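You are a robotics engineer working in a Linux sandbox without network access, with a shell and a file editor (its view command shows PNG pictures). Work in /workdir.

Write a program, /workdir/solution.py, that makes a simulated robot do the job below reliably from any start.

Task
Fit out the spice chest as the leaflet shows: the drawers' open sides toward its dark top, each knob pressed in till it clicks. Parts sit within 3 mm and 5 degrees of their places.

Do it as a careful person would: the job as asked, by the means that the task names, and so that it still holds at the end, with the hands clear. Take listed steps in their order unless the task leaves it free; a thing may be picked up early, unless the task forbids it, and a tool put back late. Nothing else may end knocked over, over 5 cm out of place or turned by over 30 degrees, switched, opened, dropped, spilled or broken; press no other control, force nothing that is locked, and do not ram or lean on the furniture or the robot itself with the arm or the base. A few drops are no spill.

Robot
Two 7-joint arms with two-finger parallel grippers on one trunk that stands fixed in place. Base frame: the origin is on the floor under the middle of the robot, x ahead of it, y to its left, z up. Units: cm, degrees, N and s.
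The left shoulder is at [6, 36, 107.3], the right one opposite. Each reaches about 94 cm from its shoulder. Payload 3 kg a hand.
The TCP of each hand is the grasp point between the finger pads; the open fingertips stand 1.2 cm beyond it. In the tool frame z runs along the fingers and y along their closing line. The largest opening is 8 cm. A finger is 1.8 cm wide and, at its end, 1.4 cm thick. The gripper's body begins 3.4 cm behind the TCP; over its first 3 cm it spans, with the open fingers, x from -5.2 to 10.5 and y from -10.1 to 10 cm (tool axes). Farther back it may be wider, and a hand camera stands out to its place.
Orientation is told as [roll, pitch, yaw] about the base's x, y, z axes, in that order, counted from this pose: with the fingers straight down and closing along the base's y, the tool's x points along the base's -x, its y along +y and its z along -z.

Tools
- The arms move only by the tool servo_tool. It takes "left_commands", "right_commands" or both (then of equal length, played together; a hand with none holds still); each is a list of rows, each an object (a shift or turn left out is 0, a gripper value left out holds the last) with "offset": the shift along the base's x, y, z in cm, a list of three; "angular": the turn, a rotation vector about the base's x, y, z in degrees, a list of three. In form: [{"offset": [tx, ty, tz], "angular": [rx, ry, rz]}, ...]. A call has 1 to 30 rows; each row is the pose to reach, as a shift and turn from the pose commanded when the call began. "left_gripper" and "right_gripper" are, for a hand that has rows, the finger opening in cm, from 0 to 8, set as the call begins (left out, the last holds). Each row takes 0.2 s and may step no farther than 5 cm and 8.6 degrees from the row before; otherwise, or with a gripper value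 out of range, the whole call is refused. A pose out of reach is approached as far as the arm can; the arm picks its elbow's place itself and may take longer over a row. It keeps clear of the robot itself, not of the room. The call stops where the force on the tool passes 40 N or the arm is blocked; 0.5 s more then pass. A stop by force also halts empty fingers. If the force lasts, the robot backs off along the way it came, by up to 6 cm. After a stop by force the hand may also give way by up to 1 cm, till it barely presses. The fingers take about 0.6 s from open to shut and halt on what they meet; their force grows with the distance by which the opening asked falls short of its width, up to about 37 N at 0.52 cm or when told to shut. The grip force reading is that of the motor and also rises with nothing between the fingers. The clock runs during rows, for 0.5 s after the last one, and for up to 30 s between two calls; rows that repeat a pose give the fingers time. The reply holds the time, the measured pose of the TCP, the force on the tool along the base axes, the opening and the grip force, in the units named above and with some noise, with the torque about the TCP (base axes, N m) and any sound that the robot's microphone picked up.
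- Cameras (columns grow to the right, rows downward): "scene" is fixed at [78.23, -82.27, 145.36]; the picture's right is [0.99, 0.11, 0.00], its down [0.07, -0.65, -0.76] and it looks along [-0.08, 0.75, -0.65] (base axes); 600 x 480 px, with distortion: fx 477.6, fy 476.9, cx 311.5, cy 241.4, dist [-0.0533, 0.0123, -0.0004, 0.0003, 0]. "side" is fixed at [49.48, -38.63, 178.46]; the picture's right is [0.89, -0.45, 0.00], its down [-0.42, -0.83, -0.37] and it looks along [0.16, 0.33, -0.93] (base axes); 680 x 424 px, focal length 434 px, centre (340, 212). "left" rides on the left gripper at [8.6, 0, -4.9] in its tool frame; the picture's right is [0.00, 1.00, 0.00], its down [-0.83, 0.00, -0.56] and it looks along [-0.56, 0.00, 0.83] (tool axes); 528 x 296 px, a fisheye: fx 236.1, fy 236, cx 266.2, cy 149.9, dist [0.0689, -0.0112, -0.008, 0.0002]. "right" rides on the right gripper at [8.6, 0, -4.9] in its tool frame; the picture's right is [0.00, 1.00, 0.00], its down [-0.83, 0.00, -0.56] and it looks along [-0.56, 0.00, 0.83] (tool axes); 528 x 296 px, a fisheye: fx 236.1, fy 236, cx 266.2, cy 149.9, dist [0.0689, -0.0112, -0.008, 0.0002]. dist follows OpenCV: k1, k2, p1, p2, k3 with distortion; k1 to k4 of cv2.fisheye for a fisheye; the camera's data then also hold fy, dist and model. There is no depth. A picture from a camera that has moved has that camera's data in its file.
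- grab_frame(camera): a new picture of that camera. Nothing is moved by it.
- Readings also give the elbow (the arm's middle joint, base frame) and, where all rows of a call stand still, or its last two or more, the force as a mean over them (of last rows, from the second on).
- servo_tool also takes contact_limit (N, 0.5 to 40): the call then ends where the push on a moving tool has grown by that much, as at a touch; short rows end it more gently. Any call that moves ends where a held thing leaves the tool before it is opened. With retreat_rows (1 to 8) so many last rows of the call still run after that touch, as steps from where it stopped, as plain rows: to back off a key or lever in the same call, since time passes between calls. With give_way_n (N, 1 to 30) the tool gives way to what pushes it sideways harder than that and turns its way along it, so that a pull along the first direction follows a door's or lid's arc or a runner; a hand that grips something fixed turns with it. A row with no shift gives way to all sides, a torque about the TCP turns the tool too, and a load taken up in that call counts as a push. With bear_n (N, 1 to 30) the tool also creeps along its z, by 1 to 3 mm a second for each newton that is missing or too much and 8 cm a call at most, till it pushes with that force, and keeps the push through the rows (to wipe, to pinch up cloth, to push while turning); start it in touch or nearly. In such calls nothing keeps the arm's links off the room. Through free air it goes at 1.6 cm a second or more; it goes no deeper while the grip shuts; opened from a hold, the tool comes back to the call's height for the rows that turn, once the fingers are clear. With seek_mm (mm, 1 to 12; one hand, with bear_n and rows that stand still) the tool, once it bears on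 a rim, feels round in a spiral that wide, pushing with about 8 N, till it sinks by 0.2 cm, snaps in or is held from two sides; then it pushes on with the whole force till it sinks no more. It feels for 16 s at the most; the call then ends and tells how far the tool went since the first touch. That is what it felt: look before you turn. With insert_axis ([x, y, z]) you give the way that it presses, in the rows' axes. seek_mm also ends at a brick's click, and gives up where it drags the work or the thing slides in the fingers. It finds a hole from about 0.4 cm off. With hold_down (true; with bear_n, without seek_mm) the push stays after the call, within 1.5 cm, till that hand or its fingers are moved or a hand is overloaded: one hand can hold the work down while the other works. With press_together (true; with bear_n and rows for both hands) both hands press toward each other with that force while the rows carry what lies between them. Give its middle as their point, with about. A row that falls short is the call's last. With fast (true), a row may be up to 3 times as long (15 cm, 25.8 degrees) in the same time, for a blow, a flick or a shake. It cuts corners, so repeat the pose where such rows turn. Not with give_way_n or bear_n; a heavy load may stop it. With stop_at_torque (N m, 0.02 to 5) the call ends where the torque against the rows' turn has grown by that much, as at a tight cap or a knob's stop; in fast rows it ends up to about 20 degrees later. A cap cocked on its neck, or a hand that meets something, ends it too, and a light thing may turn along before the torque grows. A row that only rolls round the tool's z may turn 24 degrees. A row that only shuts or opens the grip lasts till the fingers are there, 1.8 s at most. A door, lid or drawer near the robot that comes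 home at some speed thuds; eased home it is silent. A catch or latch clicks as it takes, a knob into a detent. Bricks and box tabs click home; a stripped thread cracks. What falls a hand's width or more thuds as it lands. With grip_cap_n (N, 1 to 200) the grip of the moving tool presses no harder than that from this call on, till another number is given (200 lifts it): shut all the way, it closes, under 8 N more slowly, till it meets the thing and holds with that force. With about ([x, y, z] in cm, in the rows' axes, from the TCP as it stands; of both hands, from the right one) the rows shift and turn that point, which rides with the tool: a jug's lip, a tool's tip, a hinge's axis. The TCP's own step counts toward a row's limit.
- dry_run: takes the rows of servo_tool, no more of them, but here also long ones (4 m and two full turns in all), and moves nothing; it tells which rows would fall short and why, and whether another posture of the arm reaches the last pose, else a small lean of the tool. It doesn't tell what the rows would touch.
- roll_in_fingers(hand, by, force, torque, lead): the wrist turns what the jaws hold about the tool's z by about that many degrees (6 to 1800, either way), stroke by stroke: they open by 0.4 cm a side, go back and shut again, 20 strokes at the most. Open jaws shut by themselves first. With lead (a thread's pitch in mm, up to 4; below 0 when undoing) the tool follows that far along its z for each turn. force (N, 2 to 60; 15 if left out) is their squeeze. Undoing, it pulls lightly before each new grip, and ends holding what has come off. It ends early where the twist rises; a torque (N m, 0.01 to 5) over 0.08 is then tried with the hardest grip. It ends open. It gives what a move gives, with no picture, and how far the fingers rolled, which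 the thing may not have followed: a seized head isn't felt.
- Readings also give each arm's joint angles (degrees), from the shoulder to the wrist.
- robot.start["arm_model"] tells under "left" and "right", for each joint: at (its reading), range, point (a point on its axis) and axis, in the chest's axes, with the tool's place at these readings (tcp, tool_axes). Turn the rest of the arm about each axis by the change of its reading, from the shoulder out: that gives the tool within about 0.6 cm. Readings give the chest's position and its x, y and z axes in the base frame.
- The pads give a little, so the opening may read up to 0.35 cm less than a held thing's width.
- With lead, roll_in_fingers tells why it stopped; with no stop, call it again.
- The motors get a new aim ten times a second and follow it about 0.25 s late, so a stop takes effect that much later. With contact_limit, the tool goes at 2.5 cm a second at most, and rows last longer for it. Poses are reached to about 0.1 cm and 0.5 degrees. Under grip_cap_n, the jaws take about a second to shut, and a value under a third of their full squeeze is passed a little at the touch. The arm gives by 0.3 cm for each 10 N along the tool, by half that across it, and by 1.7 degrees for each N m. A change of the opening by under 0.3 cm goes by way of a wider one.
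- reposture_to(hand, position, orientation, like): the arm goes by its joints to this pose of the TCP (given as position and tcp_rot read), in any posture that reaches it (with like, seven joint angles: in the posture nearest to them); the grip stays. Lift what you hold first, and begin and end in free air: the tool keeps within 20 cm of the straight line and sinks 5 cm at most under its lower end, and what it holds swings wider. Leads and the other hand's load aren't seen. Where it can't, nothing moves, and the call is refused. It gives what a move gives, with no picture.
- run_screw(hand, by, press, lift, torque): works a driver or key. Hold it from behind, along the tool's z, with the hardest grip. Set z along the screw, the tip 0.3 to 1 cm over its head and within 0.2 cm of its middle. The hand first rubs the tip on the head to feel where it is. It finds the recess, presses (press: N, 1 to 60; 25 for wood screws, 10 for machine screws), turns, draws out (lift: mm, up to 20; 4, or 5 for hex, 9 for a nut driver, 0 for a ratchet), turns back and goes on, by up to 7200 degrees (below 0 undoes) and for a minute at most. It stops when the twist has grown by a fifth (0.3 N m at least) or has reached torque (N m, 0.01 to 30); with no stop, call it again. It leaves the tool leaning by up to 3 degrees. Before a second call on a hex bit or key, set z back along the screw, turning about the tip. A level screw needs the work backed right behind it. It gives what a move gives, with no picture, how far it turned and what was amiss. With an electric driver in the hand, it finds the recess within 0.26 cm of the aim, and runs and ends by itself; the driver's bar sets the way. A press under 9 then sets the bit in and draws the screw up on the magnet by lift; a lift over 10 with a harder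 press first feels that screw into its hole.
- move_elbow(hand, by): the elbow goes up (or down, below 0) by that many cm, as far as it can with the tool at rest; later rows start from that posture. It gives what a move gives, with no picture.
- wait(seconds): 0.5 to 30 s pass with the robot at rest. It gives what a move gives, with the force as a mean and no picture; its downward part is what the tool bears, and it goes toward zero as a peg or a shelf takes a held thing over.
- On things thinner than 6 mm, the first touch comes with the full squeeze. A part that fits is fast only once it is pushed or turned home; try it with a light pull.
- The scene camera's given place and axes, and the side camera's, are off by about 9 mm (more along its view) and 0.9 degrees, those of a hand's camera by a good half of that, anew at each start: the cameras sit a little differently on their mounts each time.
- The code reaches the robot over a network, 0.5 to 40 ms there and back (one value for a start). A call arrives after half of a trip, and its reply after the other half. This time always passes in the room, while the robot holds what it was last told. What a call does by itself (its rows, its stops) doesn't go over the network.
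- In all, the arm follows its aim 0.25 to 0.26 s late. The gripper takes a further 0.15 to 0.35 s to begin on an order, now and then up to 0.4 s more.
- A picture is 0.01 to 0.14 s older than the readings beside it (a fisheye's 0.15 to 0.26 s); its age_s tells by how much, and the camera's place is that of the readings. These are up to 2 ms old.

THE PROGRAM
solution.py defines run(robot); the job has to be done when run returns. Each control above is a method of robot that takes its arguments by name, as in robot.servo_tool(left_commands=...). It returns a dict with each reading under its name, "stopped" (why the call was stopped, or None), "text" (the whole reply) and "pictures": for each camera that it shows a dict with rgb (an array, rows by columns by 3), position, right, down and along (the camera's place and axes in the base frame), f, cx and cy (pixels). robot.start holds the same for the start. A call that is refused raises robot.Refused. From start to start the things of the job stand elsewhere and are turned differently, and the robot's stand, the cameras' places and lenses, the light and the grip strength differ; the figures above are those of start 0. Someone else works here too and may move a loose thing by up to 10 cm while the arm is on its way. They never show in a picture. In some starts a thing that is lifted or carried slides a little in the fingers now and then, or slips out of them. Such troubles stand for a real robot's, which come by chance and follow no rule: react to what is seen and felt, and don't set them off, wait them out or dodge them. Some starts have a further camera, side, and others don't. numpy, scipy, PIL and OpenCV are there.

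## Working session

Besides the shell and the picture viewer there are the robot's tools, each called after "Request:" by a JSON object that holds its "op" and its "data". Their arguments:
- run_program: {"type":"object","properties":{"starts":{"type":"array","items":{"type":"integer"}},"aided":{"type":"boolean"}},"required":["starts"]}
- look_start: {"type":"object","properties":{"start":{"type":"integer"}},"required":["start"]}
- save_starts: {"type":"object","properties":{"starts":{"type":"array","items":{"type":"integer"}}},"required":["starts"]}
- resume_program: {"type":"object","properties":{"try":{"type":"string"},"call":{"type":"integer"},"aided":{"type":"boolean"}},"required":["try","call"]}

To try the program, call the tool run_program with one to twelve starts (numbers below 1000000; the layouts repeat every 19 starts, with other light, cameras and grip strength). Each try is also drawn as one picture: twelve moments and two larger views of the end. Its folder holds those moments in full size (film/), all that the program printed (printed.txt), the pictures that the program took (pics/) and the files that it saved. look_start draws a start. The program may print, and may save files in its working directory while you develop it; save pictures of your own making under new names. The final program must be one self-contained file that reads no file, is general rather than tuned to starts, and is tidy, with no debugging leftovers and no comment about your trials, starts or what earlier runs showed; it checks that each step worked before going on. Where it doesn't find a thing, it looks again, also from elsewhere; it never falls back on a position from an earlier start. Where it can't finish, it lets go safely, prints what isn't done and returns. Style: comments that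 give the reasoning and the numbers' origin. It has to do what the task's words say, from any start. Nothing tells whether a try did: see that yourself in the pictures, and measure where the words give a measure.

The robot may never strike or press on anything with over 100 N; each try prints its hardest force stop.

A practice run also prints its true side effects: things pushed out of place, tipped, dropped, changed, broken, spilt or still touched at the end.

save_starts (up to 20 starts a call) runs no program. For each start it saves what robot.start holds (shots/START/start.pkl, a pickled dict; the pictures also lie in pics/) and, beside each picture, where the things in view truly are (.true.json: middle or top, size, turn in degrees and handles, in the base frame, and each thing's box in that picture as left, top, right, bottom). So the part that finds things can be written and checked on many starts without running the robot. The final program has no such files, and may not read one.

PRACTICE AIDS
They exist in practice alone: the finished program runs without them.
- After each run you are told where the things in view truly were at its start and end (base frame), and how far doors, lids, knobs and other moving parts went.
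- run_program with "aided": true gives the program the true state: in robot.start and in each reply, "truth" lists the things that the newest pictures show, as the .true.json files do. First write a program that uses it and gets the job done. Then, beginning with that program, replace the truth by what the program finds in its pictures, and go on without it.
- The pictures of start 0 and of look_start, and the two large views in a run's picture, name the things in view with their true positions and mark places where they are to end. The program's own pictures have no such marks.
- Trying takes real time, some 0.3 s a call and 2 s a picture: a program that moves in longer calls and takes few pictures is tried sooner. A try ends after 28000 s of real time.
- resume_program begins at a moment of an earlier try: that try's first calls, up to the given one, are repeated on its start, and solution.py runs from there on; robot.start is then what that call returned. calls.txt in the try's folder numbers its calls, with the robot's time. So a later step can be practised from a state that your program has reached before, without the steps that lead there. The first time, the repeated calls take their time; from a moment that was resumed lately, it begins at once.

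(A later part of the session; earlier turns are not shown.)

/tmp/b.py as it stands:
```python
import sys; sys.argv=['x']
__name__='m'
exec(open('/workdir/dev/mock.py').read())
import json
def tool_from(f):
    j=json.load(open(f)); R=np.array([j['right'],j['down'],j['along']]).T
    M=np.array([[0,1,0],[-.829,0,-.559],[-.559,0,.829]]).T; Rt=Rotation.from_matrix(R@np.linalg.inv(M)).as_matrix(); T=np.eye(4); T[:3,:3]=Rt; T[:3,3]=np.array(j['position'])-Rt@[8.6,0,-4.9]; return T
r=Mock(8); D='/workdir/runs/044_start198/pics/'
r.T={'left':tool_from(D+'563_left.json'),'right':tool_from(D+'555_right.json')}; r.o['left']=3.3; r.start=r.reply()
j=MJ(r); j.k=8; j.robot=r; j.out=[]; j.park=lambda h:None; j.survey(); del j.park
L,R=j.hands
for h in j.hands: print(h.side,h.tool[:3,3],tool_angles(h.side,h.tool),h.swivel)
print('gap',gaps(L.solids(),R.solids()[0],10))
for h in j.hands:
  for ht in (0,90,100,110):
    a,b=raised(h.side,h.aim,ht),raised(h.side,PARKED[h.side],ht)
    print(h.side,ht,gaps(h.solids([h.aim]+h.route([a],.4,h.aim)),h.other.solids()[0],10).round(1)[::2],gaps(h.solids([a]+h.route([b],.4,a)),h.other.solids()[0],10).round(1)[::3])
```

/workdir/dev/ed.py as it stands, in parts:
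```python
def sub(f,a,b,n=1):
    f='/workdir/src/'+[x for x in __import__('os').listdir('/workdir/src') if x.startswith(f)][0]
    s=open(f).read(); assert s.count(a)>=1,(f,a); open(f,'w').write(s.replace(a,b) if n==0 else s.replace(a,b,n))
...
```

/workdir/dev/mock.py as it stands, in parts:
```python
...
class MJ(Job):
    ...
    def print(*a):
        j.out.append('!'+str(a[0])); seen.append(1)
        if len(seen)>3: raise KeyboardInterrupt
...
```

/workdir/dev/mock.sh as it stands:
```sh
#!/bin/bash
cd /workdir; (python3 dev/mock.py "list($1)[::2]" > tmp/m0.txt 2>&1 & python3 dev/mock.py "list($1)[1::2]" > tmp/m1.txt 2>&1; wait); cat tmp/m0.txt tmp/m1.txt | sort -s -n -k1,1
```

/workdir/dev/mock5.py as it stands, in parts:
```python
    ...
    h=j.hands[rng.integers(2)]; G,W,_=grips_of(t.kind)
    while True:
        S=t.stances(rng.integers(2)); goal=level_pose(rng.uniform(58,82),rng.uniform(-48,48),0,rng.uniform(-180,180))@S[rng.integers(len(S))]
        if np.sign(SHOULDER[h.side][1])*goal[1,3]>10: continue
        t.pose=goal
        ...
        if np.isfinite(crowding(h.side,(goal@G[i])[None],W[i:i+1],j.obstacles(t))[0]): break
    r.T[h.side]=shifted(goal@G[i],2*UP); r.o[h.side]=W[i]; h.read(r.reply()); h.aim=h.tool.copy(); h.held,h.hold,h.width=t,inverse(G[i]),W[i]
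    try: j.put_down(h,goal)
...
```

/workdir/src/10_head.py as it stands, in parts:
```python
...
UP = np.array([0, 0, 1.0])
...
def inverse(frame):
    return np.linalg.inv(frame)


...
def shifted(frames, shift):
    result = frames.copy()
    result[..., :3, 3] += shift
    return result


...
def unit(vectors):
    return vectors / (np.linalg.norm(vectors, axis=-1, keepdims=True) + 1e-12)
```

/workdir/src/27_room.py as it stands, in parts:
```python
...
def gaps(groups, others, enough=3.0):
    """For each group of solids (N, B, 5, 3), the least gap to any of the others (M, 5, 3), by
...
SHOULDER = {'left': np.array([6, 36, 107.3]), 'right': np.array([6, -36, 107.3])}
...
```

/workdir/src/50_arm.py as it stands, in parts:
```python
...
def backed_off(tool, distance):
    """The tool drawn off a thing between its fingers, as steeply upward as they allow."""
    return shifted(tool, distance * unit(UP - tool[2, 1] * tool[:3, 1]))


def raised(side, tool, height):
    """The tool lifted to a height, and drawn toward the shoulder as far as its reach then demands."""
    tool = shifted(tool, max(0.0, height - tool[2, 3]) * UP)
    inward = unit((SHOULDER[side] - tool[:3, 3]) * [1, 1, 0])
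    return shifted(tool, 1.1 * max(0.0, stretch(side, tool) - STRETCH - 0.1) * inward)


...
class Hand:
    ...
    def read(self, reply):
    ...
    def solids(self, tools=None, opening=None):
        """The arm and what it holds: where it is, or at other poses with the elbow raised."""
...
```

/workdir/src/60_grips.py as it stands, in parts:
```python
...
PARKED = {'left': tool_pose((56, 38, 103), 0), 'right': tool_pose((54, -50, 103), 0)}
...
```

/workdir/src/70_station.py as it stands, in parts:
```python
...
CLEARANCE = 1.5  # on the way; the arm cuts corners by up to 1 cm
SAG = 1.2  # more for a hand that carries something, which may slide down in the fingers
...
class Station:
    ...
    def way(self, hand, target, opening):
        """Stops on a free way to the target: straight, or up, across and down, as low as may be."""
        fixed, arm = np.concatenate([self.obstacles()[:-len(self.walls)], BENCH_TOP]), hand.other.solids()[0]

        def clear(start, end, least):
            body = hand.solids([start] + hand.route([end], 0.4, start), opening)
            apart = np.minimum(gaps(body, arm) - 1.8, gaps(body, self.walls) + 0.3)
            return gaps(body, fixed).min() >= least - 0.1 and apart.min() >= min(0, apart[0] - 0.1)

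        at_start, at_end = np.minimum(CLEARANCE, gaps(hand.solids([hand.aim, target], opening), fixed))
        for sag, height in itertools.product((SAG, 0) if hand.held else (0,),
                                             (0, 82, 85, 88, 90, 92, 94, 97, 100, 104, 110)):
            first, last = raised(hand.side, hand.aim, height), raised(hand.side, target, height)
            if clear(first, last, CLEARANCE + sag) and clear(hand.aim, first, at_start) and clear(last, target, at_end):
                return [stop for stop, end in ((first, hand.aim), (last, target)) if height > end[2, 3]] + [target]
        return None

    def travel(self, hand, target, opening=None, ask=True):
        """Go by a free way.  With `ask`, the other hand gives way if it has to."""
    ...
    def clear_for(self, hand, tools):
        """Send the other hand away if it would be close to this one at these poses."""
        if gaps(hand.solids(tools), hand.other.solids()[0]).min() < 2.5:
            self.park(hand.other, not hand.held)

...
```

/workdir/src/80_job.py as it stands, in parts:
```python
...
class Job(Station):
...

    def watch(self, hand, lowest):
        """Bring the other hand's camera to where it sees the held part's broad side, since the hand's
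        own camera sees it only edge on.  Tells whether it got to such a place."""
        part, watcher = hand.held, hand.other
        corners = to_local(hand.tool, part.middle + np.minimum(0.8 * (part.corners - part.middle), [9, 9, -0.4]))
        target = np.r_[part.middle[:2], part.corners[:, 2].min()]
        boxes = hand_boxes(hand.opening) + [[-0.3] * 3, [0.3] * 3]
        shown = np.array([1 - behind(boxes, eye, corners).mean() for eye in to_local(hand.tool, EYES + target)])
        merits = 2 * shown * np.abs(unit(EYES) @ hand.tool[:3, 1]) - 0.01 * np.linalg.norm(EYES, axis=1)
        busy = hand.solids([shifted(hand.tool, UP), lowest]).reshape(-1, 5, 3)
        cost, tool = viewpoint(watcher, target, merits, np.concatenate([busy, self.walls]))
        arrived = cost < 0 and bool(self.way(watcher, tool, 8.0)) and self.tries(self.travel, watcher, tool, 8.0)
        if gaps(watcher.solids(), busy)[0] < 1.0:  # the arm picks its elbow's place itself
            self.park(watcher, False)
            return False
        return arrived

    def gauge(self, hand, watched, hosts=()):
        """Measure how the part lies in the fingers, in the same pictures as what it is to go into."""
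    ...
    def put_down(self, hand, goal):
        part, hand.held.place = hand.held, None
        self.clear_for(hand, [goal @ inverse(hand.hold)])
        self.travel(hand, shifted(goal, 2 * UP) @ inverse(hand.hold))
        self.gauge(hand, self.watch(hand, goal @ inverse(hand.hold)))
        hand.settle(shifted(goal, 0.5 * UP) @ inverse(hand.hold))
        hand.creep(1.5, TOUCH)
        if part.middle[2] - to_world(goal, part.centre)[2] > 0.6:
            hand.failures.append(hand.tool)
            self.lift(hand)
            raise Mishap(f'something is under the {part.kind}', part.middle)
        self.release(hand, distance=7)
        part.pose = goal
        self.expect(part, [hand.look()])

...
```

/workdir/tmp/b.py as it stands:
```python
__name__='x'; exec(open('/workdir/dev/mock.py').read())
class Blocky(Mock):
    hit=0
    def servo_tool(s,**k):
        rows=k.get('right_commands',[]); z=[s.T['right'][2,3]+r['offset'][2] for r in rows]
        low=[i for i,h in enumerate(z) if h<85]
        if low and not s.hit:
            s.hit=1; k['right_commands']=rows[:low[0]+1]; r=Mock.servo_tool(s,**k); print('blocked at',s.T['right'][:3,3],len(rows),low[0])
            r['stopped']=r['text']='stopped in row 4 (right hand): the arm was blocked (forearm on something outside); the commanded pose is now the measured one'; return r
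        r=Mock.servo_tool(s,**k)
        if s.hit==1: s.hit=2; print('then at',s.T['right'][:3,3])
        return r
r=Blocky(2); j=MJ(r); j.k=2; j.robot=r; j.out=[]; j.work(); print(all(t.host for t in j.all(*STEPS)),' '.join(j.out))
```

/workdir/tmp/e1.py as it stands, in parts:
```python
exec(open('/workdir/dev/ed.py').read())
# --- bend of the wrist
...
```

```bash
cd /workdir && sed -n 274,380p src/80_job.py
```

```text
        """Poses in which a part could be left, with their costs: spot by spot, the best first."""
        part = holds[0].thing
        spots = np.array([[x, y, TABLE] for x in range(58, 82, 2) for y in range(-48, 49, 2)], float)
        if part.kind == 'knob' and rank == 0 and tilt_of(part.pose) > 45:
            # The hand that rights a knob ends with its camera below it, so this takes a raised place.
            spots = to_world(self.rest.pose, [[x, y, self.rest.shape.high[2]] for x in (-4, 0, 4) for y in (-3, 3)])
        tops = to_world(self.case.pose, [place[:3, 3] + DEPTH * UP for place in self.vacant(part.kind)])
        lean = 6 * (rank > 0)  # the hand that is to turn it will lean, and needs more room and reach
        beyond = {hand: np.maximum(0, upright_stretch(hand.side, spots + 2 * part.half[2] * UP) - STRETCH + 2 + lean)
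                  / (1 + lean) for hand in self.hands}
        way = np.linalg.norm(spots[:, :2] - part.middle[:2], axis=1)
        costs = (0.03 * way + np.min([beyond[hold.hand] for hold in holds], axis=0)
                 + np.min([beyond[hand] + 0.3 * max(0, upright_stretch(hand.side, tops).min() - STRETCH)
                           for hand in beyond], axis=0))
        if rank:  # while that hand turns, its elbow drifts aside: it needs twice the hand's room from the wall
            wall = self.walls[1, 3, 1] - self.walls[1, 4, 1]
            costs += 0.4 * np.maximum(0, spots[:, 1] + 24 - wall)
        if rank == 3:  # only worth it if it opens new ways: elsewhere, and best where both hands reach
            costs += 9 * (way < 8) + 2 * np.max(list(beyond.values()), axis=0)
        turns = np.array([level_pose(0, 0, -TABLE, yaw) @ stance
                          for stance in part.stances(rank) for yaw in range(0, 360, 45)])
        frames = shifted(np.tile(turns, (len(spots), 1, 1, 1)), spots[:, None])
        shapes = solids(part.bounds, shifted(frames, 2.6 * (spots[:, None, 2:] > TABLE + 1) * UP).reshape(-1, 4, 4))
        others = np.concatenate([holds[0].obstacles, grown(self.walls, 2 + lean), reserved])
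        room = gaps(shapes, others, 6.0 + lean / 2).reshape(len(spots), -1)
        front = (shapes[:, 0, 3, 0] - (np.abs(shapes[:, 0, :3, 0]) * shapes[:, 0, 4]).sum(axis=1)).reshape(room.shape)
        costs = np.where((room > 2.5) & (front > self.front + 4), costs[:, None] + 0.5 * (room.max() - room), np.inf)
        symmetries = part.symmetries() if rank or part.kind != 'knob' else [np.eye(4)]
        for _ in range(12):
            best = costs.min(axis=1).argmin()
            free = np.isfinite(costs[best])
            if free.any():
                yield ((frames[best, free, None] @ symmetries).reshape(-1, 4, 4),
                       np.repeat(costs[best, free], len(symmetries)))
            costs[np.linalg.norm(spots - spots[best], axis=1) < 4.5] = np.inf

    def staging(self, holds, ranks, reserved):
        """A plan that leaves a part on a free spot, as near to upright as one grip gets it, and so that
        the next grip can get it nearer still."""
        holds = [hold for hold in holds if len(hold.grips)]
        for rank in ranks if holds else ():
            part, obstacles = holds[0].thing, holds[0].obstacles
            for goals, costs in self.stands(holds, rank, reserved):
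                while plan := cheapest(hold.best(goals, costs, spare=0.2) for hold in holds):
                    if (not plan.hand.reluctance(plan.goal @ plan.grip)
                            and self.leads_on(Thing(part.kind, plan.goal), rank, obstacles, reserved)):
                        return plan
                    alike = ((goals[:, None, :3, :3] * (plan.goal @ part.symmetries())[:, :3, :3]).sum(axis=(2, 3))
                             .max(axis=1) > 2.9)
                    costs = np.where(alike, np.inf, costs)
        return None

    def leads_on(self, part, rank, obstacles, reserved):
        """Whether a part left in a stance of this rank could be got into a better one.  A board or
        drawer that is left as it is turned may yet be handed over."""
        if rank == 0 or rank == 3 and part.kind != 'knob':
            return True
        ends = part.better_stances() if rank < 3 else None
        return bool(self.staging([Holds(hand, part, obstacles, ends) for hand in self.hands], range(rank), reserved))

    def set_aside(self, part, reserved=NOTHING, ranks=range(4), holds=None):
        """Put a part on a free spot from which it can be fitted.  Tells whether there was a way to."""
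        plan = self.staging(holds or self.holds([part]), ranks, reserved)
        if plan:
            self.take(plan)
            self.put_down(plan.hand, plan.goal)
        return bool(plan)

    def hand_over(self, part):
        """Turn a board or drawer by passing it to the other hand.  Tells whether there was a way to."""
        place = np.array([self.front + 9, 0, TABLE + 12])
        options = [passing(holds, self.seats(part), place) for holds in self.holds([part]) if part.kind != 'knob']
        give, take = min(filter(None, options), key=lambda plans: plans[0].cost, default=(None, None))
        if give:
            self.take(give)
            part.place, meet = None, give.goal @ inverse(give.hand.hold)
            self.clear_for(give.hand, [meet])
            self.travel(give.hand, meet)
            take.hand.failures.append(give.goal @ take.pick)  # until it has worked
            self.travel(take.hand, drawn_back(part.pose @ take.pick, 8), opening_for(take.width), False)
            self.gauge(give.hand, True)
            self.pinch(take, self.reach(take, drawn_back), drawn_back)
            self.release(give.hand, drawn_back, 8)
        return bool(give)

    def make_way(self, base, needs, reserved=NOTHING):
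        """Slide the case or the rest, so that upright fingers reach the points in `needs` (for each
        side) and it is clear of `reserved`; or first move a part that is in its way.  Tells whether
        anything was done."""
        shifts = np.array([[x, y, 0] for x in np.arange(-16, 9.0) for y in np.arange(-30, 31.0)])
        length = np.linalg.norm(shifts, axis=1)
        limit = np.where(length > 0, STRETCH - 1.0, STRETCH - 0.4)  # once it is slid, leave room for error
        costs = (0.06 * length + 0.3 * (length > 0)
                 + 9 * (base.corners[:, 0].min() + shifts[:, 0] < self.front + 2) * (shifts[:, 0] < 0))
        for side, points in needs.items():
            costs += 2 * np.maximum(0, upright_stretch(side, np.array(points)[:, None] + shifts).max(axis=0) - limit)
        if base is self.rest:  # it is no part of the chest, so it has to end within 5 cm of where it stood
            astray = np.linalg.norm(self.drawn + shifts, axis=1)
            costs += (astray > 4.3) * (0.5 + 0.1 * astray)
        ends = solids(base.bounds, shifted(np.tile(base.pose, (len(shifts), 1, 1)), shifts))
        costs += 9 * (gaps(ends, reserved) < 0.5)
        order = np.flatnonzero(costs <= costs[length == 0])
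        sweeps = np.repeat(ends[order], 9, axis=1)
        sweeps[:, :, 3] -= np.linspace(0, 1, 9)[:, None] * shifts[order, None]
        riders = [thing for thing in self.standing if base is self.rest and self.rests(thing)]
        blocking = {}
        for thing in self.standing:
```

```bash
cd /workdir && cat src/50_arm.py; grep -n "def viewpoint" -A32 src/60_grips.py; grep -n "def raised" -A16 src/*.py; grep -n "PARKED" src/60_grips.py
```

```text
# ---------------------------------------------------------------------------------------------
# Arms
# ---------------------------------------------------------------------------------------------
DOWNWARD = pose(turn=(0, 180, 0))  # the tool at roll, pitch and yaw 0
ROW_SHIFT, ROW_TURN = 4.6, 8.0  # a little under what servo_tool allows for one row
MOST_SWIVEL = np.radians(10)  # takes the elbow up to 4 cm aside


class Mishap(Exception):
    """A step did not go as planned.  The things round `place` have to be looked at again."""

    def __init__(self, message, place=None):
        super().__init__(message)
        self.place = place


def tool_pose(position, yaw, lean=(0, 0)):
    """Fingers down, turned by `yaw`, then leant by a rotation vector about the base's x and y."""
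    return pose(position, (*lean, 0)) @ pose(turn=(0, 0, yaw)) @ DOWNWARD


def tool_angles(side, tool):
    """The lean and yaw of tool_pose(), with the yaw unwound to the turn that this arm would make."""
    up = -tool[:3, 2]
    lean = unit(np.array([-up[1], up[0]])) * np.degrees(np.arccos(np.clip(up[2], -1, 1)))
    yaw = yaw_of(pose(turn=(*-lean, 0)) @ tool @ DOWNWARD)
    outward = tool[:3, 3] - SHOULDER[side]
    middle = np.degrees(np.arctan2(outward[1], outward[0])) + ROLL_MIDDLE[side] + posture(side, tool)[1]
    return np.r_[lean, middle + wrapped(yaw - middle)]


def drawn_back(tools, distance):
    return tools @ pose((0, 0, -distance))


def backed_off(tool, distance):
    """The tool drawn off a thing between its fingers, as steeply upward as they allow."""
    return shifted(tool, distance * unit(UP - tool[2, 1] * tool[:3, 1]))


def raised(side, tool, height):
    """The tool lifted to a height, and drawn toward the shoulder as far as its reach then demands."""
    tool = shifted(tool, max(0.0, height - tool[2, 3]) * UP)
    inward = unit((SHOULDER[side] - tool[:3, 3]) * [1, 1, 0])
    return shifted(tool, 1.1 * max(0.0, stretch(side, tool) - STRETCH - 0.1) * inward)


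def between(first, second, share):
    step = pose(turn=share * turn_between(first, second))
    result = step @ first
    result[:3, 3] = first[:3, 3] + share * (second[:3, 3] - first[:3, 3])
    return result


def nearest_on(path, frame):
    """The pose along a path of poses that comes nearest to this one's place."""
    points = np.array(path)[:, :3, 3]
    legs = np.diff(points, axis=0)
    shares = np.clip(((frame[:3, 3] - points[:-1]) * legs).sum(axis=1) / ((legs ** 2).sum(axis=1) + 1e-9), 0, 1)
    k = np.linalg.norm(points[:-1] + shares[:, None] * legs - frame[:3, 3], axis=1).argmin()
    return between(path[k], path[k + 1], shares[k])


class Hand:
    """One arm: its last readings, the pose that it was last told, and what it holds."""

    def __init__(self, robot, side):
        self.robot, self.side, self.camera, self.other = robot, side, Camera(), None
        self.held, self.hold, self.width = None, None, 0.0  # a thing, its pose in the tool frame, its width there
        self.failures = []  # tool poses at which something went wrong
        self.clicked = False  # since this was last cleared
        self.cramped = False  # the arm has got into a posture in which its joints run out of travel
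        self.read(robot.start)
        self.aim = self.tool.copy()

    def read(self, reply):
        self.reply = reply
        self.tool = np.eye(4)
        self.tool[:3, :3] = Rotation.from_euler('xyz', reply[self.side + '_tcp_rot'], degrees=True).as_matrix()
        self.tool[:3, 3] = reply[self.side + '_position']
        self.tool = self.tool @ DOWNWARD
        self.swivel = swivel_of(self.side, self.tool, reply[self.side + '_elbow'])
        # The first and the fifth joint stay within 90 degrees, unless the shoulder or the wrist has flipped over.
        flipped = np.abs(reply[self.side + '_joint angles'])[[0, 4]].max() > 110
        self.cramped |= flipped or 'at its end' in reply['text']
        self.opening = reply[self.side + '_opening']
        self.clicked |= 'snap' in reply['text']
        if self.held:
            thing, before = self.held, self.held.middle
            thing.pose = self.tool @ self.hold
            if self.opening < self.width - 0.35 or 'left the tool' in reply['text']:
                self.held, self.aim, thing.lost = None, self.tool.copy(), True
                way = before - thing.middle  # the hand has gone on by some 10 cm before a loss is noticed
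                thing.pose = shifted(thing.pose, min(10, np.linalg.norm(way)) * unit(way))
                thing.pose[2, 3] += TABLE - thing.corners[:, 2].min()
                raise Mishap(f'the {thing.kind} slipped out of the fingers', thing.middle)

    def call(self, control, **arguments):
        try:
            self.read(control(**arguments))
        except self.robot.Refused as refusal:
            raise Mishap(f'a move was refused: {refusal}') from None

    def send(self, poses, opening=None, **options):
        rows = {self.side + '_commands': [
            {'offset': (row[:3, 3] - self.aim[:3, 3]).tolist(), 'angular': turn_between(self.aim, row).tolist()}
            for row in poses]}
        if opening is not None:
            rows[self.side + '_gripper'] = float(opening)
        self.call(self.robot.servo_tool, **rows, **options)

    def back_out(self, path):
        """A link of the arm has met something, which the force on the tool does not show: go back a
        few rows along the path at once."""
        passed = np.linalg.norm((np.array(path) - self.tool) * [10, 10, 10, 1], axis=(1, 2)).argmin()
        self.failures.append(path[-1])
        self.aim = self.tool.copy()
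        self.send(self.route([path[max(0, passed - 4)]], 0.8, self.aim)[:30])
        self.aim = self.tool.copy()
        raise Mishap(f'the {self.side} arm has touched something', drawn_back(self.tool, 12)[:3, 3])

    def play(self, poses, opening=None, **options):
        """Send poses as rows.  Returns why the arm stopped early, or None."""
        for start in range(0, len(poses), 30):
            part = poses[start:start + 30]
            self.send(part, opening, **options)
            stopped, text = self.reply['stopped'], self.reply['text']
            if stopped and 'blocked' in stopped:
                self.back_out([self.aim] + part)
            if "on the row's line" in text:
                self.aim = nearest_on([self.aim] + part, self.tool)
            elif stopped or 'bear_n' in options or 'out of reach' in text:  # the robot now counts from where it is
                self.aim = self.tool.copy()
            else:
                self.aim = part[-1].copy()
                continue
            return stopped if stopped or start + 30 >= len(poses) else self.move(poses[-1], **options)
        return None

    def route(self, stops, pace, here):
        """Rows from a pose through the stops, easing in and out of each leg."""
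        rows = []
        for stop in stops:
            first, last = (np.r_[frame[:3, 3], tool_angles(self.side, frame)] for frame in (here, stop))
            change = last - first
            turn = np.linalg.norm(change[3:5]) + abs(change[5])
            count = int(np.ceil(max(np.linalg.norm(change[:3]) / ROW_SHIFT, turn / ROW_TURN, 1e-3) / pace))
            shares = [1] if count == 1 else (np.arange(count + 1) + 0.5).clip(0, count) / count
            for share in shares:
                state = first + share * change
                rows.append(tool_pose(state[:3], state[5], state[3:5]))
            here = stop
        return rows

    def move(self, *stops, pace=1.0, **options):
        return self.play(self.route(stops, pace, self.aim), **options)

    def roam(self, stops, opening, wall):
        """A long move.  As the wrist turns, the arm lets its elbow drift aside by up to 1 cm a row, toward
        the wall or down onto the things.  So it goes in stages, and the elbow is raised in between."""
        def drift(within):
            """How much of the gap to the wall the elbow has used up, where that gap is under `within`."""
            return max(0, (gaps(self.solids([self.tool]), wall, within) - gaps(self.solids(), wall, within))[0])

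        rows = self.route(stops, 1.0, self.aim)
        while rows:
            room = gaps(self.solids(rows[:15]), wall, 20.0) - drift(20.0)
            count = max(2, np.argmin(np.r_[room > 1 + np.arange(len(room)), False]))
            if stopped := self.play(rows[:count], opening):
                return stopped
            if abs(self.swivel) > MOST_SWIVEL or drift(5.0) > 0.7:
                self.call(self.robot.move_elbow, hand=self.side, by=20)
            rows, opening = self.route(rows[count:count + 1], 1.05, self.aim) + rows[count + 1:], None
        return None

    def uncramp(self):
        """Go by the joints to the posture of the start, high above the bench and far from the wall."""
        self.move(raised(self.side, self.aim, 102))
        self.call(self.robot.reposture_to, hand=self.side, position=[60, SHOULDER[self.side][1] / 2, 106],
                  orientation=[0, 0, 0], like=list(self.robot.start[self.side + '_joint angles']))
        self.aim, self.cramped = self.tool.copy(), False

    def pause(self):
        """Let the arm come to rest.  Rows count from the pose last commanded, which is not reported,
        so `aim` is drawn toward the readings: only in part where sticking joints explain the miss."""
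        self.read(self.robot.wait(seconds=0.5))
        shift, turn = self.tool[:3, 3] - self.aim[:3, 3], turn_between(self.aim, self.tool)
        self.aim = between(self.aim, self.tool, 0.3 if np.linalg.norm(shift) < 0.3 and np.linalg.norm(turn) < 1 else 1)

    def settle(self, target):
        """Go to a pose as exactly as the joints allow."""
        self.move(target, pace=0.4)
        for _ in range(2):
            self.pause()
            if np.linalg.norm(target[:2, 3] - self.tool[:2, 3]) < 0.12:
                break
            self.move(target)

    def creep(self, depth, force):
        """Straight down until a touch.  A stop acts 0.25 s late, so the rows are only 1 mm long."""
        steps = np.linspace(0, depth, min(30, int(np.ceil(depth / 0.1))) + 1)[1:]
        return self.play([shifted(self.aim, -step * UP) for step in steps], contact_limit=force)

    def set_opening(self, opening):
        return self.play([self.aim], opening=opening)

    def look(self):
        """A picture, once the arm has come to rest: it is up to 0.26 s older than its readings."""
        self.pause()
        picture = self.robot.grab_frame(camera=self.side)['pictures'][self.side]
        return View(picture, self.camera, (self.tool, self.opening), (self.other.tool, self.other.opening))

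    def reluctance(self, tools):
        """An added cost for tool poses at or under those that have failed, so that another way is tried."""
        cost = 0.0
        for failure in self.failures:
            near = np.linalg.norm((tools[..., :3, 3] - failure[:3, 3]) * [1, 1, 0.15], axis=-1) < 2.5
            cost = cost + 2 * near * ((tools[..., :3, :3] * failure[:3, :3]).sum(axis=(-1, -2)) > 2.9)
        return cost

    def solids(self, tools=None, opening=None):
        """The arm and what it holds: where it is, or at other poses with the elbow raised."""
        tools, swivel = (self.tool[None], self.swivel) if tools is None else (np.array(tools), 0.0)
        parts = [arm_solids(self.side, tools, max(self.opening, opening or 0), swivel)]
        if self.held:
            parts.append(solids(self.held.bounds, tools @ self.hold))
        return np.concatenate(parts, axis=1)


261:def viewpoint(hand, target, merits, obstacles):
262-    """The cost and tool pose of this hand's best view of a target, given a merit for each of EYES."""
263-    tools = shifted(VIEW_TOOLS, target)
264-    way = np.linalg.norm(tools[..., :3, 3] - hand.tool[:3, 3], axis=-1)
265-    way += 0.1 * np.abs(posture(hand.side, tools)[1] - posture(hand.side, hand.tool)[1])
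266-    across = ramp(-np.sign(SHOULDER[hand.side][1]) * tools[..., 1, 3], 20, 40)  # it would fence the other arm in
267-    costs = (0.08 * strain(hand.side, tools, 50) + hand.reluctance(tools)
268-             + 0.004 * way + 2 * across - merits[:, None]).ravel()
269-    tools, order = tools.reshape(-1, 4, 4), np.argsort(costs)
270-    for start in range(0, np.isfinite(costs).sum(), 100):
271-        batch = order[start:start + 100]
272-        clear = batch[gaps(hand.solids(tools[batch], 8.0),
273-                           np.concatenate([obstacles, CLUTTER, TAKEN[hand.side]])) > 2.0]
274-        if len(clear):
275-            return costs[clear[0]], tools[clear[0]]
276-    return np.inf, None
277-
278-
src/50_arm.py:41:def raised(side, tool, height):
src/50_arm.py-42-    """The tool lifted to a height, and drawn toward the shoulder as far as its reach then demands."""
src/50_arm.py-43-    tool = shifted(tool, max(0.0, height - tool[2, 3]) * UP)
src/50_arm.py-44-    inward = unit((SHOULDER[side] - tool[:3, 3]) * [1, 1, 0])
src/50_arm.py-45-    return shifted(tool, 1.1 * max(0.0, stretch(side, tool) - STRETCH - 0.1) * inward)
src/50_arm.py-46-
src/50_arm.py-47-
src/50_arm.py-48-def between(first, second, share):
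src/50_arm.py-49-    step = pose(turn=share * turn_between(first, second))
src/50_arm.py-50-    result = step @ first
src/50_arm.py-51-    result[:3, 3] = first[:3, 3] + share * (second[:3, 3] - first[:3, 3])
src/50_arm.py-52-    return result
src/50_arm.py-53-
src/50_arm.py-54-
src/50_arm.py-55-def nearest_on(path, frame):
src/50_arm.py-56-    """The pose along a path of poses that comes nearest to this one's place."""
src/50_arm.py-57-    points = np.array(path)[:, :3, 3]
111:PARKED = {'left': tool_pose((56, 38, 103), 0), 'right': tool_pose((54, -50, 103), 0)}
112:TAKEN = {side: grown(arm_solids(other, np.array([shifted(PARKED[other], -drop * UP) for drop in (0, 8)]), 8.0),
```

```bash
cd /workdir && cat dev/mock.py; time timeout 100 python3 -u /tmp/b.py
```

```text
exec(open('/workdir/dev/lib.py').read())
Ls=pickle.load(open('/workdir/dev/layouts.pkl','rb'))
def short(t): return ''.join(w[0] for w in t.kind.split())
class Mock:
    class Refused(Exception): pass
    def __init__(s,k):
        st=pickle.load(open(f'/workdir/shots/{k%19}/start.pkl','rb')); s.T={h:tool_of(st,h) for h in('left','right')}; s.o={'left':8.,'right':8.}; s.t=0; s.w=0; s.n=0; s.start=s.reply(); s.notes=[]
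    def reply(s):
        r={'text':'','stopped':None,'time':s.t}
        for h in s.T:
            r[h+'_position']=s.T[h][:3,3].copy(); r[h+'_tcp_rot']=Rotation.from_matrix((s.T[h]@DOWNWARD)[:3,:3]).as_euler('xyz',degrees=True); r[h+'_force']=[0,0,0]; r[h+'_opening']=s.o[h]; r[h+'_elbow']=SHOULDER[h]+30*UP; r[h+'_joint angles']=[0,0,0,90,0,50,0]
        return r
    def move_elbow(s,**k): return s.reply()
    def wait(s,seconds): s.t+=seconds; return s.reply()
    def servo_tool(s,**k):
        s.n+=1
        for h in s.T:
            if h+'_commands' in k:
                T0=s.T[h]; prev=T0
                if h+'_gripper' in k: s.o[h]=k[h+'_gripper'] or s.w; s.w=0
                for r in k[h+'_commands']:
                    T=pose(T0[:3,3]+r['offset'],r['angular']); T[:3,:3]=T[:3,:3]@T0[:3,:3]; s.t+=.2
                    assert np.linalg.norm(T[:3,3]-prev[:3,3])<5 and np.linalg.norm(turn_between(prev,T))<8.6
                    if stretch(h,T)>71.9: s.notes.append(f'stretch{stretch(h,T):.1f}')
                    if abs(posture(h,T)[1])>162: s.notes.append(f'roll{posture(h,T)[1]:.0f}')
                    prev=T
                s.T[h]=T; s.t+=.5
        return s.reply()
def layout(k):
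    th=truth_things([Ls[k%19]])
    if not any(t.kind=='rest' for t in th):
        u=[t for t in th if t.kind=='upper shelf'][0]; th.append(Thing('rest',shifted(u.pose,-.7*UP)))
    if k>=19:   # perturbed copies
        rng=np.random.default_rng(k)
        for t in th:
            if t.kind in('case','knob') or 'drawer' in t.kind:
                for _ in range(30):
                    p=t.pose; t.pose=shifted(p@level_pose(0,0,0,rng.uniform(-180,180) if t.kind!='case' else rng.choice([0,0,90,-90,180])+rng.uniform(-30,30)),np.r_[rng.uniform(-6,6,2),0])
                    if gaps(solids(t.bounds,t.pose)[None],np.concatenate([solids(o.bounds,o.pose) for o in th if o is not t]))[0]>1.5 and t.corners[:,0].min()>53.5 and min(np.linalg.norm(t.middle-SHOULDER[s]) for s in SHOULDER)<93.5 and (t.kind!='case' or t.middle[0]<84): break
                    t.pose=p
    return th
class MJ(Job):
    def survey(s):
        for t in layout(s.k):
            m=[x for x in s.all(t.kind) if x.lost][0]; m.pose,m.lost=t.pose,False
        for h in s.hands: s.park(h)
        s.front,left=pickle.load(open('/workdir/dev/edges.pkl','rb'))[s.k%19]; s.walls=walls_at(left-.5)
    def confirm(s,*a): return 1
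    def gauge(s,*a): return 1
    def review(s,p): pass
    def press(s,h,p): p.home=True
    def inspect(s): pass
    def pinch(s,plan,ready,off):
        h=plan.hand; T=plan.thing.pose@plan.pick; sk=np.linalg.norm(turn_between(plan.pick,plan.grip)); ln=posture(h.side,T)[2]
        s.out.append(('=>' if h.other.held else '')+f'{h.side[0].upper()}{short(plan.thing)}'+(f'{ln:.0f}°' if ln>1 else '')+(f'sk{sk:.0f}' if sk>1 else '')+('x' if plan.width>6.9 else '')+('S%.1f'%plan.width if plan.thing.kind=='knob' and abs(plan.grip[2,1])>.01 else '')+(f'({plan.cost:.1f})' if plan.cost>3 else ''))
        s.robot.w=plan.width; Job.pinch(s,plan,ready,off)
    def drag(s,t):
        m=t.middle; ok=Job.drag(s,t)
        if ok:
            s.out.append(f'drag{(t.middle-m)[:2].round()}'); t.lost=False
            if gaps(solids(t.bounds,t.bedded()[0])[None],s.obstacles(t))[0]>-.1: t.pose=t.bedded()[0]
        return ok
    def put_down(s,h,g): s.out.append(f'>[{g[0,3]:.0f},{g[1,3]:.0f}'+(' '+'xyz'[np.abs(g[2,:3]).argmax()]+str(round(tilt_of(g))) if tilt_of(g)>1 else '')+']'); Job.put_down(s,h,g)
    def slide(s,b,r,sh):
        ok=Job.slide(s,b,r,sh)
        if ok: s.out.append(f'~{b.kind}[{sh[0]:.0f},{sh[1]:.0f}]')
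        return ok
    def watch(s,*a):
        w=Job.watch(s,*a)
        if not w: s.out.append('nw')
        return w
support=lambda *a:(1,50)
Hand.look=lambda s:s.read(s.robot.wait(.6))
if __name__=='__main__':
  for k in eval(sys.argv[1]):
    r=Mock(k); j=MJ(r); j.k=k; j.robot=r; j.out=[]; t0=time.time()
    import builtins; seen=[]
    def print(*a):
        j.out.append('!'+str(a[0])); seen.append(1)
        if len(seen)>3: raise KeyboardInterrupt
    try: j.work()
    except KeyboardInterrupt: pass
    builtins.print(k,'OK' if all(t.host for t in j.all(*STEPS)) else 'FAIL',f'cpu{time.time()-t0:.0f} t{r.t:.0f} n{r.n}',' '.join(j.out),sorted(set(r.notes))[::3] or '',flush=True)
left [ 59.89  -23.006  82.379] [ -9.083   0.321 -89.913] 0.0
right [ 75.011 -16.188  91.779] [ -7.551  20.979 200.318] 0.0
gap [0]
left 0 [0] [ 0 -1 -3 -4  0  3  7 10 10 10 10 10 10]
left 90 [ 0 -2 -5 -7] [-7 -8 -9 -4  0  4  8 10 10 10 10 10]
left 100 [  0  -2  -6  -8 -12  -9] [ -9 -11  -9  -4   0   3   8  10  10  10  10  10]
left 110 [  0  -2  -6  -8 -12  -9  -9  -8  -9] [-9 -8 -7 -4  0  4  8 10 10 10 10 10]
right 0 [0] [ 0  1  0  0  0  0 -1 -1 -2 -2 -1  0  0  1  1  2  4  5  5  6  8  8  9 10]
right 90 [0] [ 0  1  0  0  0  0 -1 -1 -2 -2 -1  0  0  1  1  2  4  5  5  6  8  8  9 10]
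right 100 [0 2 3 3] [ 3  2  1  0  0 -1 -2 -2 -2 -2 -1  0  1  3  3  4  4  5  6  7  8  9  9 10]
right 110 [0 2 3 2 1 2 2] [ 2  1  1  0  0  1  1  1  1  2  2  2  3  4  5  6  7  7  8  9 10 10 10 10]
real	0m1.164s
user	0m0.856s
sys	0m0.122s
```

```bash
cd /workdir && cat dev/lib.py | head -20; sed -i 's/    while True:/    for _ in range(300):/; s/^    r.T\[h.side\]=shifted(goal@G\[i\],2\*UP)/    else: continue\n    r.T[h.side]=shifted(goal@G[i],2*UP)/' dev/mock5.py && (timeout 200 python3 -u dev/mock5.py "range(0,100)" > tmp/f0.txt 2>&1 & timeout 200 python3 -u dev/mock5.py "range(100,200)" > tmp/f1.txt 2>&1; wait); cat tmp/f0.txt tmp/f1.txt
```

```text
import os
os.environ['OMP_NUM_THREADS']='1'; os.environ['OPENBLAS_NUM_THREADS']='1'
import glob,pickle,time,sys
for f in sorted(glob.glob('/workdir/src/*.py')): exec(compile(open(f).read(),f,'exec'))
np.set_printoptions(precision=3,suppress=True,linewidth=200)
RUNS=[f'004_start{i}' for i in (0,1,3,7,8,18)]+[f'005_start{i}' for i in (2,5,6,9,10,11,12,13,14,15,16,17)]
def tool_of(l,h):
    T=np.eye(4); T[:3,:3]=Rotation.from_euler('xyz',l[h+'_tcp_rot'],degrees=True).as_matrix()@np.diag([-1.,1,-1]); T[:3,3]=l[h+'_position']; return T
def mkview(l,r,mounts):
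    h=list(r['pictures'])[0]
    o='left' if h=='right' else 'right'
    return View(r['pictures'][h],mounts[h],(tool_of(l,h),l[h+'_opening']),(tool_of(l,o),l[o+'_opening']))
KIND={'spice chest case':'case','one-groove shelf':'lower shelf','two-groove shelf':'upper shelf','divider':'divider','small drawer':'small drawer','wide drawer':'wide drawer','drawer knob':'knob','knob rack':'rack','shelf rest':'rest'}
def truth_things(lists):
    th={}
    for L in lists:
        for t in L:
            if t['name'] in KIND: th[(t['name'],tuple(t['centre']))]=t
    out=[]
    for t in th.values():
n 78 watched 74 stuck 0 cpu45
notes 107 stretch71.9
notes 151 stretch71.9
notes 196 stretch72.0
n 81 watched 77 stuck 0 cpu44
```

```bash
cd /workdir && cat dev/ed.py && sed 's/if np.sign(SHOULDER\[h.side\]\[1\])\*goal\[1,3\]>10: continue/if np.sign(SHOULDER[h.side][1])*goal[1,3]>-10: continue/' dev/mock5.py > dev/mock6.py && (timeout 400 python3 -u dev/mock6.py "range(0,400)" > tmp/f0.txt 2>&1 & timeout 400 python3 -u dev/mock6.py "range(400,800)" > tmp/f1.txt 2>&1; wait); cat tmp/f0.txt tmp/f1.txt | grep -v "stretch7[12]"
```

```text
def sub(f,a,b,n=1):
    f='/workdir/src/'+[x for x in __import__('os').listdir('/workdir/src') if x.startswith(f)][0]
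    s=open(f).read(); assert s.count(a)>=1,(f,a); open(f,'w').write(s.replace(a,b) if n==0 else s.replace(a,b,n))
def cut(f,a,b,new):
    f='/workdir/src/'+[x for x in __import__('os').listdir('/workdir/src') if x.startswith(f)][0]
    s=open(f).read(); i=s.index(a); j=s.index(b,i+1) if b else len(s); open(f,'w').write(s[:i]+new+s[j:])
STUCK 358 left knob [ 60. -23.  82.] [  -5.    4. -123.] [ 76. -22.  92.] [  0.  22. 180.] 0.9
n 288 watched 272 stuck 1 cpu168
STUCK 582 left knob [ 59. -25.  82.] [ -6.   0. -91.] [ 74. -19.  92.] [ -8.  21. 200.] 1.8
n 289 watched 271 stuck 1 cpu164
```

```bash
cd /workdir && cat > /tmp/e.py <<'EOF'
exec(open('/workdir/dev/ed.py').read())
sub('70','''        """Stops on a free way to the target: straight, or up, across and down, as low as may be."""''',
'''        """Stops on a free way to the target: straight, or up, across and down, as low as may be.  From
        over or under the other arm, the hand may first have to slip out toward its own side."""''')
sub('70','''        for sag, height in itertools.product((SAG, 0) if hand.held else (0,),
                                             (0, 82, 85, 88, 90, 92, 94, 97, 100, 104, 110)):
            first, last = raised(hand.side, hand.aim, height), raised(hand.side, target, height)
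            if clear(first, last, CLEARANCE + sag) and clear(hand.aim, first, at_start) and clear(last, target, at_end):
                return [stop for stop, end in ((first, hand.aim), (last, target)) if height > end[2, 3]] + [target]
''','''        homeward = unit(SHOULDER[hand.side] * [0, 1, 0])
        for aside, sag, height in itertools.product((0, 10, 20) if gaps(hand.solids(), arm, 5.0)[0] < 4 else (0,),
                                                    (SAG, 0) if hand.held else (0,),
                                                    (0, 82, 85, 88, 90, 92, 94, 97, 100, 104, 110)):
            first, last = (raised(hand.side, end, height) for end in (shifted(hand.aim, aside * homeward), target))
            if clear(first, last, CLEARANCE + sag) and clear(hand.aim, first, at_start) and clear(last, target, at_end):
                stops = [first] if aside or height > hand.aim[2, 3] else []
                return stops + ([last, target] if height > target[2, 3] else [target])
''')
EOF
python3 /tmp/e.py && cat >> /tmp/b.py <<'EOF'
for h in j.hands:
    w=j.way(h,PARKED[h.side],None); print(h.side,w and [s[:3,3].round() for s in w])
EOF
python3 -u /tmp/b.py | tail -2; python3 -u dev/mock6.py "[358,582]"; grep -n "^def gaps" -A25 src/*.py
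```

```text
left None
right [array([ 75., -26., 104.]), array([ 54., -50., 104.]), array([ 54., -50., 103.])]
n 2 watched 2 stuck 0 cpu2
src/27_room.py:27:def gaps(groups, others, enough=3.0):
src/27_room.py-28-    """For each group of solids (N, B, 5, 3), the least gap to any of the others (M, 5, 3), by
src/27_room.py-29-    separating axes; negative where they overlap.  Gaps over `enough` are not worked out."""
src/27_room.py-30-    result = np.full(len(groups), enough)
src/27_room.py-31-    spans = [(np.abs(shapes[..., :3, :]) * shapes[..., 4, :, None]).sum(axis=-2) for shapes in (groups, others)]
src/27_room.py-32-    near = np.ones(groups.shape[:2] + (len(others),), bool)
src/27_room.py-33-    for k in range(3):
src/27_room.py-34-        near &= np.abs(groups[:, :, None, 3, k] - others[:, 3, k]) < spans[0][:, :, None, k] + spans[1][:, k] + enough
src/27_room.py-35-    group, member, other = np.nonzero(near)
src/27_room.py-36-    first, second = groups[group, member], others[other]
src/27_room.py-37-    turn = first[:, :3] @ second[:, :3].transpose(0, 2, 1)
src/27_room.py-38-    size, a, b = np.abs(turn), first[:, 4], second[:, 4]
src/27_room.py-39-    way = np.einsum('nij,nj->ni', first[:, :3], second[:, 3] - first[:, 3])
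src/27_room.py-40-    gap = np.maximum((np.abs(way) - a - np.einsum('nij,nj->ni', size, b)).max(axis=1),
src/27_room.py-41-                     (np.abs(np.einsum('ni,nij->nj', way, turn)) - b - np.einsum('ni,nij->nj', a, size)).max(axis=1))
src/27_room.py-42-    for i, j in itertools.product(range(3), repeat=2):
src/27_room.py-43-        (i1, i2), (j1, j2) = ((i + 1) % 3, (i + 2) % 3), ((j + 1) % 3, (j + 2) % 3)
src/27_room.py-44-        apart = (np.abs(way[:, i2] * turn[:, i1, j] - way[:, i1] * turn[:, i2, j]) - a[:, i1] * size[:, i2, j]
src/27_room.py-45-                 - a[:, i2] * size[:, i1, j] - b[:, j1] * size[:, i, j2] - b[:, j2] * size[:, i, j1])
src/27_room.py-46-        sine = np.hypot(turn[:, i1, j], turn[:, i2, j])
src/27_room.py-47-        gap = np.maximum(gap, np.where(sine > 0.05, apart / (sine + 1e-9), -np.inf))
src/27_room.py-48-    np.minimum.at(result, group, gap)
src/27_room.py-49-    return result
src/27_room.py-50-
src/27_room.py-51-
src/27_room.py-52-def block(*limits):
```

```bash
cd /workdir && cat > /tmp/e.py <<'EOF'
exec(open('/workdir/dev/ed.py').read())
sub('80','''    def watch(self, hand, lowest):
        """Bring the other hand's camera to where it sees the held part's broad side, since the hand's
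        own camera sees it only edge on.  Tells whether it got to such a place."""''',
'''    def watch(self, hand, *tools):
        """Bring the other hand's camera to where it sees the held part's broad side, which the hand's own
        camera sees only edge on, and leaves that hand room for these poses.  Tells whether it got there."""''')
sub('80','hand.solids([shifted(hand.tool, UP), lowest])','hand.solids([shifted(hand.tool, UP), *tools])')
sub('80','''        part, hand.held.place = hand.held, None
        self.clear_for(hand, [goal @ inverse(hand.hold)])
        self.travel(hand, shifted(goal, 2 * UP) @ inverse(hand.hold))
        self.gauge(hand, self.watch(hand, goal @ inverse(hand.hold)))
''','''        part, hand.held.place, lowest = hand.held, None, goal @ inverse(hand.hold)
        self.clear_for(hand, [lowest])
        self.travel(hand, shifted(lowest, 2 * UP))
        self.gauge(hand, self.watch(hand, lowest, backed_off(lowest, 7)))
''')
EOF
python3 /tmp/e.py; grep -n "\.watch\|def watch" dev/*.py src/*.py | head; (timeout 500 python3 -u dev/mock6.py "range(0,400)" > tmp/f0.txt 2>&1 & timeout 500 python3 -u dev/mock6.py "range(400,800)" > tmp/f1.txt 2>&1; wait); cat tmp/f0.txt tmp/f1.txt | grep -v "stretch7[12]"
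```

```text
dev/mock.py:68:    def watch(s,*a):
dev/mock.py:69:        w=Job.watch(s,*a)
src/80_job.py:92:    def watch(self, hand, *tools):
src/80_job.py:150:        self.gauge(hand, self.watch(hand, lowest, backed_off(lowest, 7)))
src/80_job.py:183:        watched = self.watch(hand, tool_at(0))
n 288 watched 271 stuck 0 cpu174
n 289 watched 271 stuck 0 cpu172
```

```bash
cd /workdir && dev/mock.sh "range(19)" | cut -c1-220
```

```text
0 OK cpu14 t484 n244 Rsd >[70,-42] Lsd >[62,40] Rc ~case[-12,0] Lls8° Lus Ld Ld Rsd Rsd Lsd Rsd Rwd Lk Lk Lk8° Lk8° Lk15° 
1 OK cpu14 t425 n213 Lc ~case[-5,0] Lus ~rest[-1,0] Lls Lus Ld Ld Rsd Rsd Rsd Rsd12°sk10(4.7) Rwd8° Lk nw Lk nw Lk nw Lk nw Rk15°(3.7) 
2 OK cpu8 t450 n228 Rwd >[62,-22] Lc ~case[-4,0] Lus ~rest[-4,1] Lls Lus Ld Ld Rsd Rsd Rsd Rsd Rwd8° Lk Lk Lk Lk Lk15° 
3 OK cpu9 t503 n244 Rsd >[78,-38] Rk23°(5.6) >[68,20] Lc8° ~case[-11,-12] Lus ~rest[-3,1] Lls4°sk4 Lus Ld Ld Rsd Rsdx Rsd15° Rsd15° Rwd8° Lk Lk Lk Lk Lk15° 
4 OK cpu8 t429 n210 Lus ~rest[-5,1] Lls Lus ~rest[1,0] Lus Ld Ld Rsd Rsd Rsd8° Rsd15°x Rwd Lk nw Lk Lk Lk Lk8° 
5 OK cpu8 t453 n225 Rk22°(4.1) >[60,-34] Lc ~case[-3,-1] Lus ~rest[-2,0] Lls Lus Ld Ld Rsd Rsd Rsd8° Rsd15°x Rwd8° Rk Lk Lk Lk Lk8° 
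6 OK cpu9 t491 n241 Rk >[66,-34] nw Lk >[70,42] nw Lc ~case[-7,0] Lls Lus Ld Ld Rsd Rsd Rsdx Rsd15°x Lwd8° Rk Lk Lk Lk Lk15° 
7 OK cpu7 t409 n207 Lc ~case[-4,-2] Lus ~rest[-3,0] Lls8° Lus Ld Ld Lsd Rsd Rsd Rsd15°x(3.4) Rwd Lk nw Lk nw Lk Lk Lk37°(6.3) 
8 OK cpu7 t457 n233 Lus ~rest[-3,0] Lls Lus Ld Ld Rsd Rsd Rsd Rsd15°x Rwd Lk Lk Lk Rk Rc(5.0) ~case[-1,-12] Lk38°(7.6) 
9 OK cpu9 t491 n235 Rsd >[62,-36] Rsd >[72,-44] Lc ~case[-4,-3] Lls Lus Ld Ld Rsd Rsd Rsdx Rsdx Rwd9°sk5 Lk Lk Lk Lk Rk15° 
10 OK cpu7 t451 n221 Rwd >[66,-44] Lc ~case[-5,0] Lls Lus Ld Ld Rsd Rsd Rsd Rsd31°sk10(7.7) >[80,-22] Rsd8° Rwd Lk nw Lk nw Lk Lk Lk23°(3.7) 
11 OK cpu10 t470 n241 Lk8° >[60,46] nw Lus ~rest[-5,0] Lls Lus ~rest[1,0] Lus Ld Ld Rsd Rsd Rsd8° Rsdx Rwd Lk Lk Lk Lk Rc(3.2) ~case[0,-7] Lk 
12 OK cpu7 t473 n230 Rk23°(4.6) >[60,-26] Lc ~case[-4,-2] Lus ~rest[-1,1] Lls8° Lus Ld Ld Lsd Rsd Rsd15°x Rsd22°(3.4) >[80,-24] Rsd Rwd8° Rk nw Lk nw Lk Lk Lk23°(3.3) 
13 OK cpu8 t466 n224 Rwd >[62,-30] Lc ~case[-5,0] Lls8° Lus Ld Ld Lsd Rsd Rsd Rsd25°sk10(7.2) Rwd Lk nw Lk Lk8° Lk8° Rk15° 
14 OK cpu6 t401 n201 Lus ~rest[-3,0] Lls8° Lus Ld Ld Rsd Rsd Rsd15°(3.9) Rsd30°x(8.5) Rwd Lk nw Lk Lk nw Lk nw Lk23°(4.7) 
15 OK cpu8 t517 n255 Lk >[70,42] nw Rk30°(8.4) >[64,-46] nw Rk >[78,-36] nw Lc ~case[-7,0] Lus ~rest[-2,2] Lls8° Lus Ld Ld Rsd Lsd Rsd Rsd8° Rwd8° Lk Rk nw Rk Lk8° nw Lk23°(3.1) 
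16 OK cpu6 t448 n236 Rsd >[80,-48] nw Lk >[72,34] nw Rc ~case[-10,1] Lus ~rest[-1,1] Lls8° Lus Ld Ld Rsd Rsd Rsd Rsd15° Rwd Lk nw Lk Lk8° nw Lk15°(3.7) Lk45°(9.6) 
17 OK cpu8 t497 n249 Lk23°(4.3) >[76,42] nw Rk8° >[76,-44] nw Lc ~case[-6,0] Lus ~rest[-4,0] Lls Lus Ld Ld Rsd Rsd Rsd Rsd15°x Rwd8° Lk Lk Lk Rk Lk 
18 OK cpu8 t451 n217 Rwd >[62,-24] Rsd >[66,-40] Lc ~case[-9,-11] Lls Lus Ld Ld8° Rsd Rsd Rsd7° Rsd8°x Rwd Lk nw Lk Lk Lk8° Lk23°(3.1) 
```

```bash
cd /workdir && cat src/*.py > solution.py && python3 dev/unused.py; awk 'length>120' solution.py | wc -l; python3 -c "import ast;ast.parse(open('solution.py').read())"; md5sum solution.py; cp solution.py old/solution_final_045.py; diff old/solution_final_043.py solution.py
```

```text
unused: ['run']
attr unused: []
undefined: set()
faces {'eye'}
0
54c577a69af82412c2813aae87d48a6f  solution.py
1784c1784,1785
<         """Stops on a free way to the target: straight, or up, across and down, as low as may be."""
---
>         """Stops on a free way to the target: straight, or up, across and down, as low as may be.  From
>         over or under the other arm, the hand may first have to slip out toward its own side."""
1793,1795c1794,1798
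<         for sag, height in itertools.product((SAG, 0) if hand.held else (0,),
<                                              (0, 82, 85, 88, 90, 92, 94, 97, 100, 104, 110)):
<             first, last = raised(hand.side, hand.aim, height), raised(hand.side, target, height)
---
>         homeward = unit(SHOULDER[hand.side] * [0, 1, 0])
>         for aside, sag, height in itertools.product((0, 10, 20) if gaps(hand.solids(), arm, 5.0)[0] < 4 else (0,),
>                                                     (SAG, 0) if hand.held else (0,),
>                                                     (0, 82, 85, 88, 90, 92, 94, 97, 100, 104, 110)):
>             first, last = (raised(hand.side, end, height) for end in (shifted(hand.aim, aside * homeward), target))
1797c1800,1801
<                 return [stop for stop, end in ((first, hand.aim), (last, target)) if height > end[2, 3]] + [target]
---
>                 stops = [first] if aside or height > hand.aim[2, 3] else []
>                 return stops + ([last, target] if height > target[2, 3] else [target])
2098,2100c2102,2104
<     def watch(self, hand, lowest):
<         """Bring the other hand's camera to where it sees the held part's broad side, since the hand's
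<         own camera sees it only edge on.  Tells whether it got to such a place."""
---
>     def watch(self, hand, *tools):
>         """Bring the other hand's camera to where it sees the held part's broad side, which the hand's own
>         camera sees only edge on, and leaves that hand room for these poses.  Tells whether it got there."""
2107c2111
<         busy = hand.solids([shifted(hand.tool, UP), lowest]).reshape(-1, 5, 3)
---
>         busy = hand.solids([shifted(hand.tool, UP), *tools]).reshape(-1, 5, 3)
2153,2156c2157,2160
<         part, hand.held.place = hand.held, None
<         self.clear_for(hand, [goal @ inverse(hand.hold)])
<         self.travel(hand, shifted(goal, 2 * UP) @ inverse(hand.hold))
<         self.gauge(hand, self.watch(hand, goal @ inverse(hand.hold)))
---
>         part, hand.held.place, lowest = hand.held, None, goal @ inverse(hand.hold)
>         self.clear_for(hand, [lowest])
>         self.travel(hand, shifted(lowest, 2 * UP))
>         self.gauge(hand, self.watch(hand, lowest, backed_off(lowest, 7)))
```

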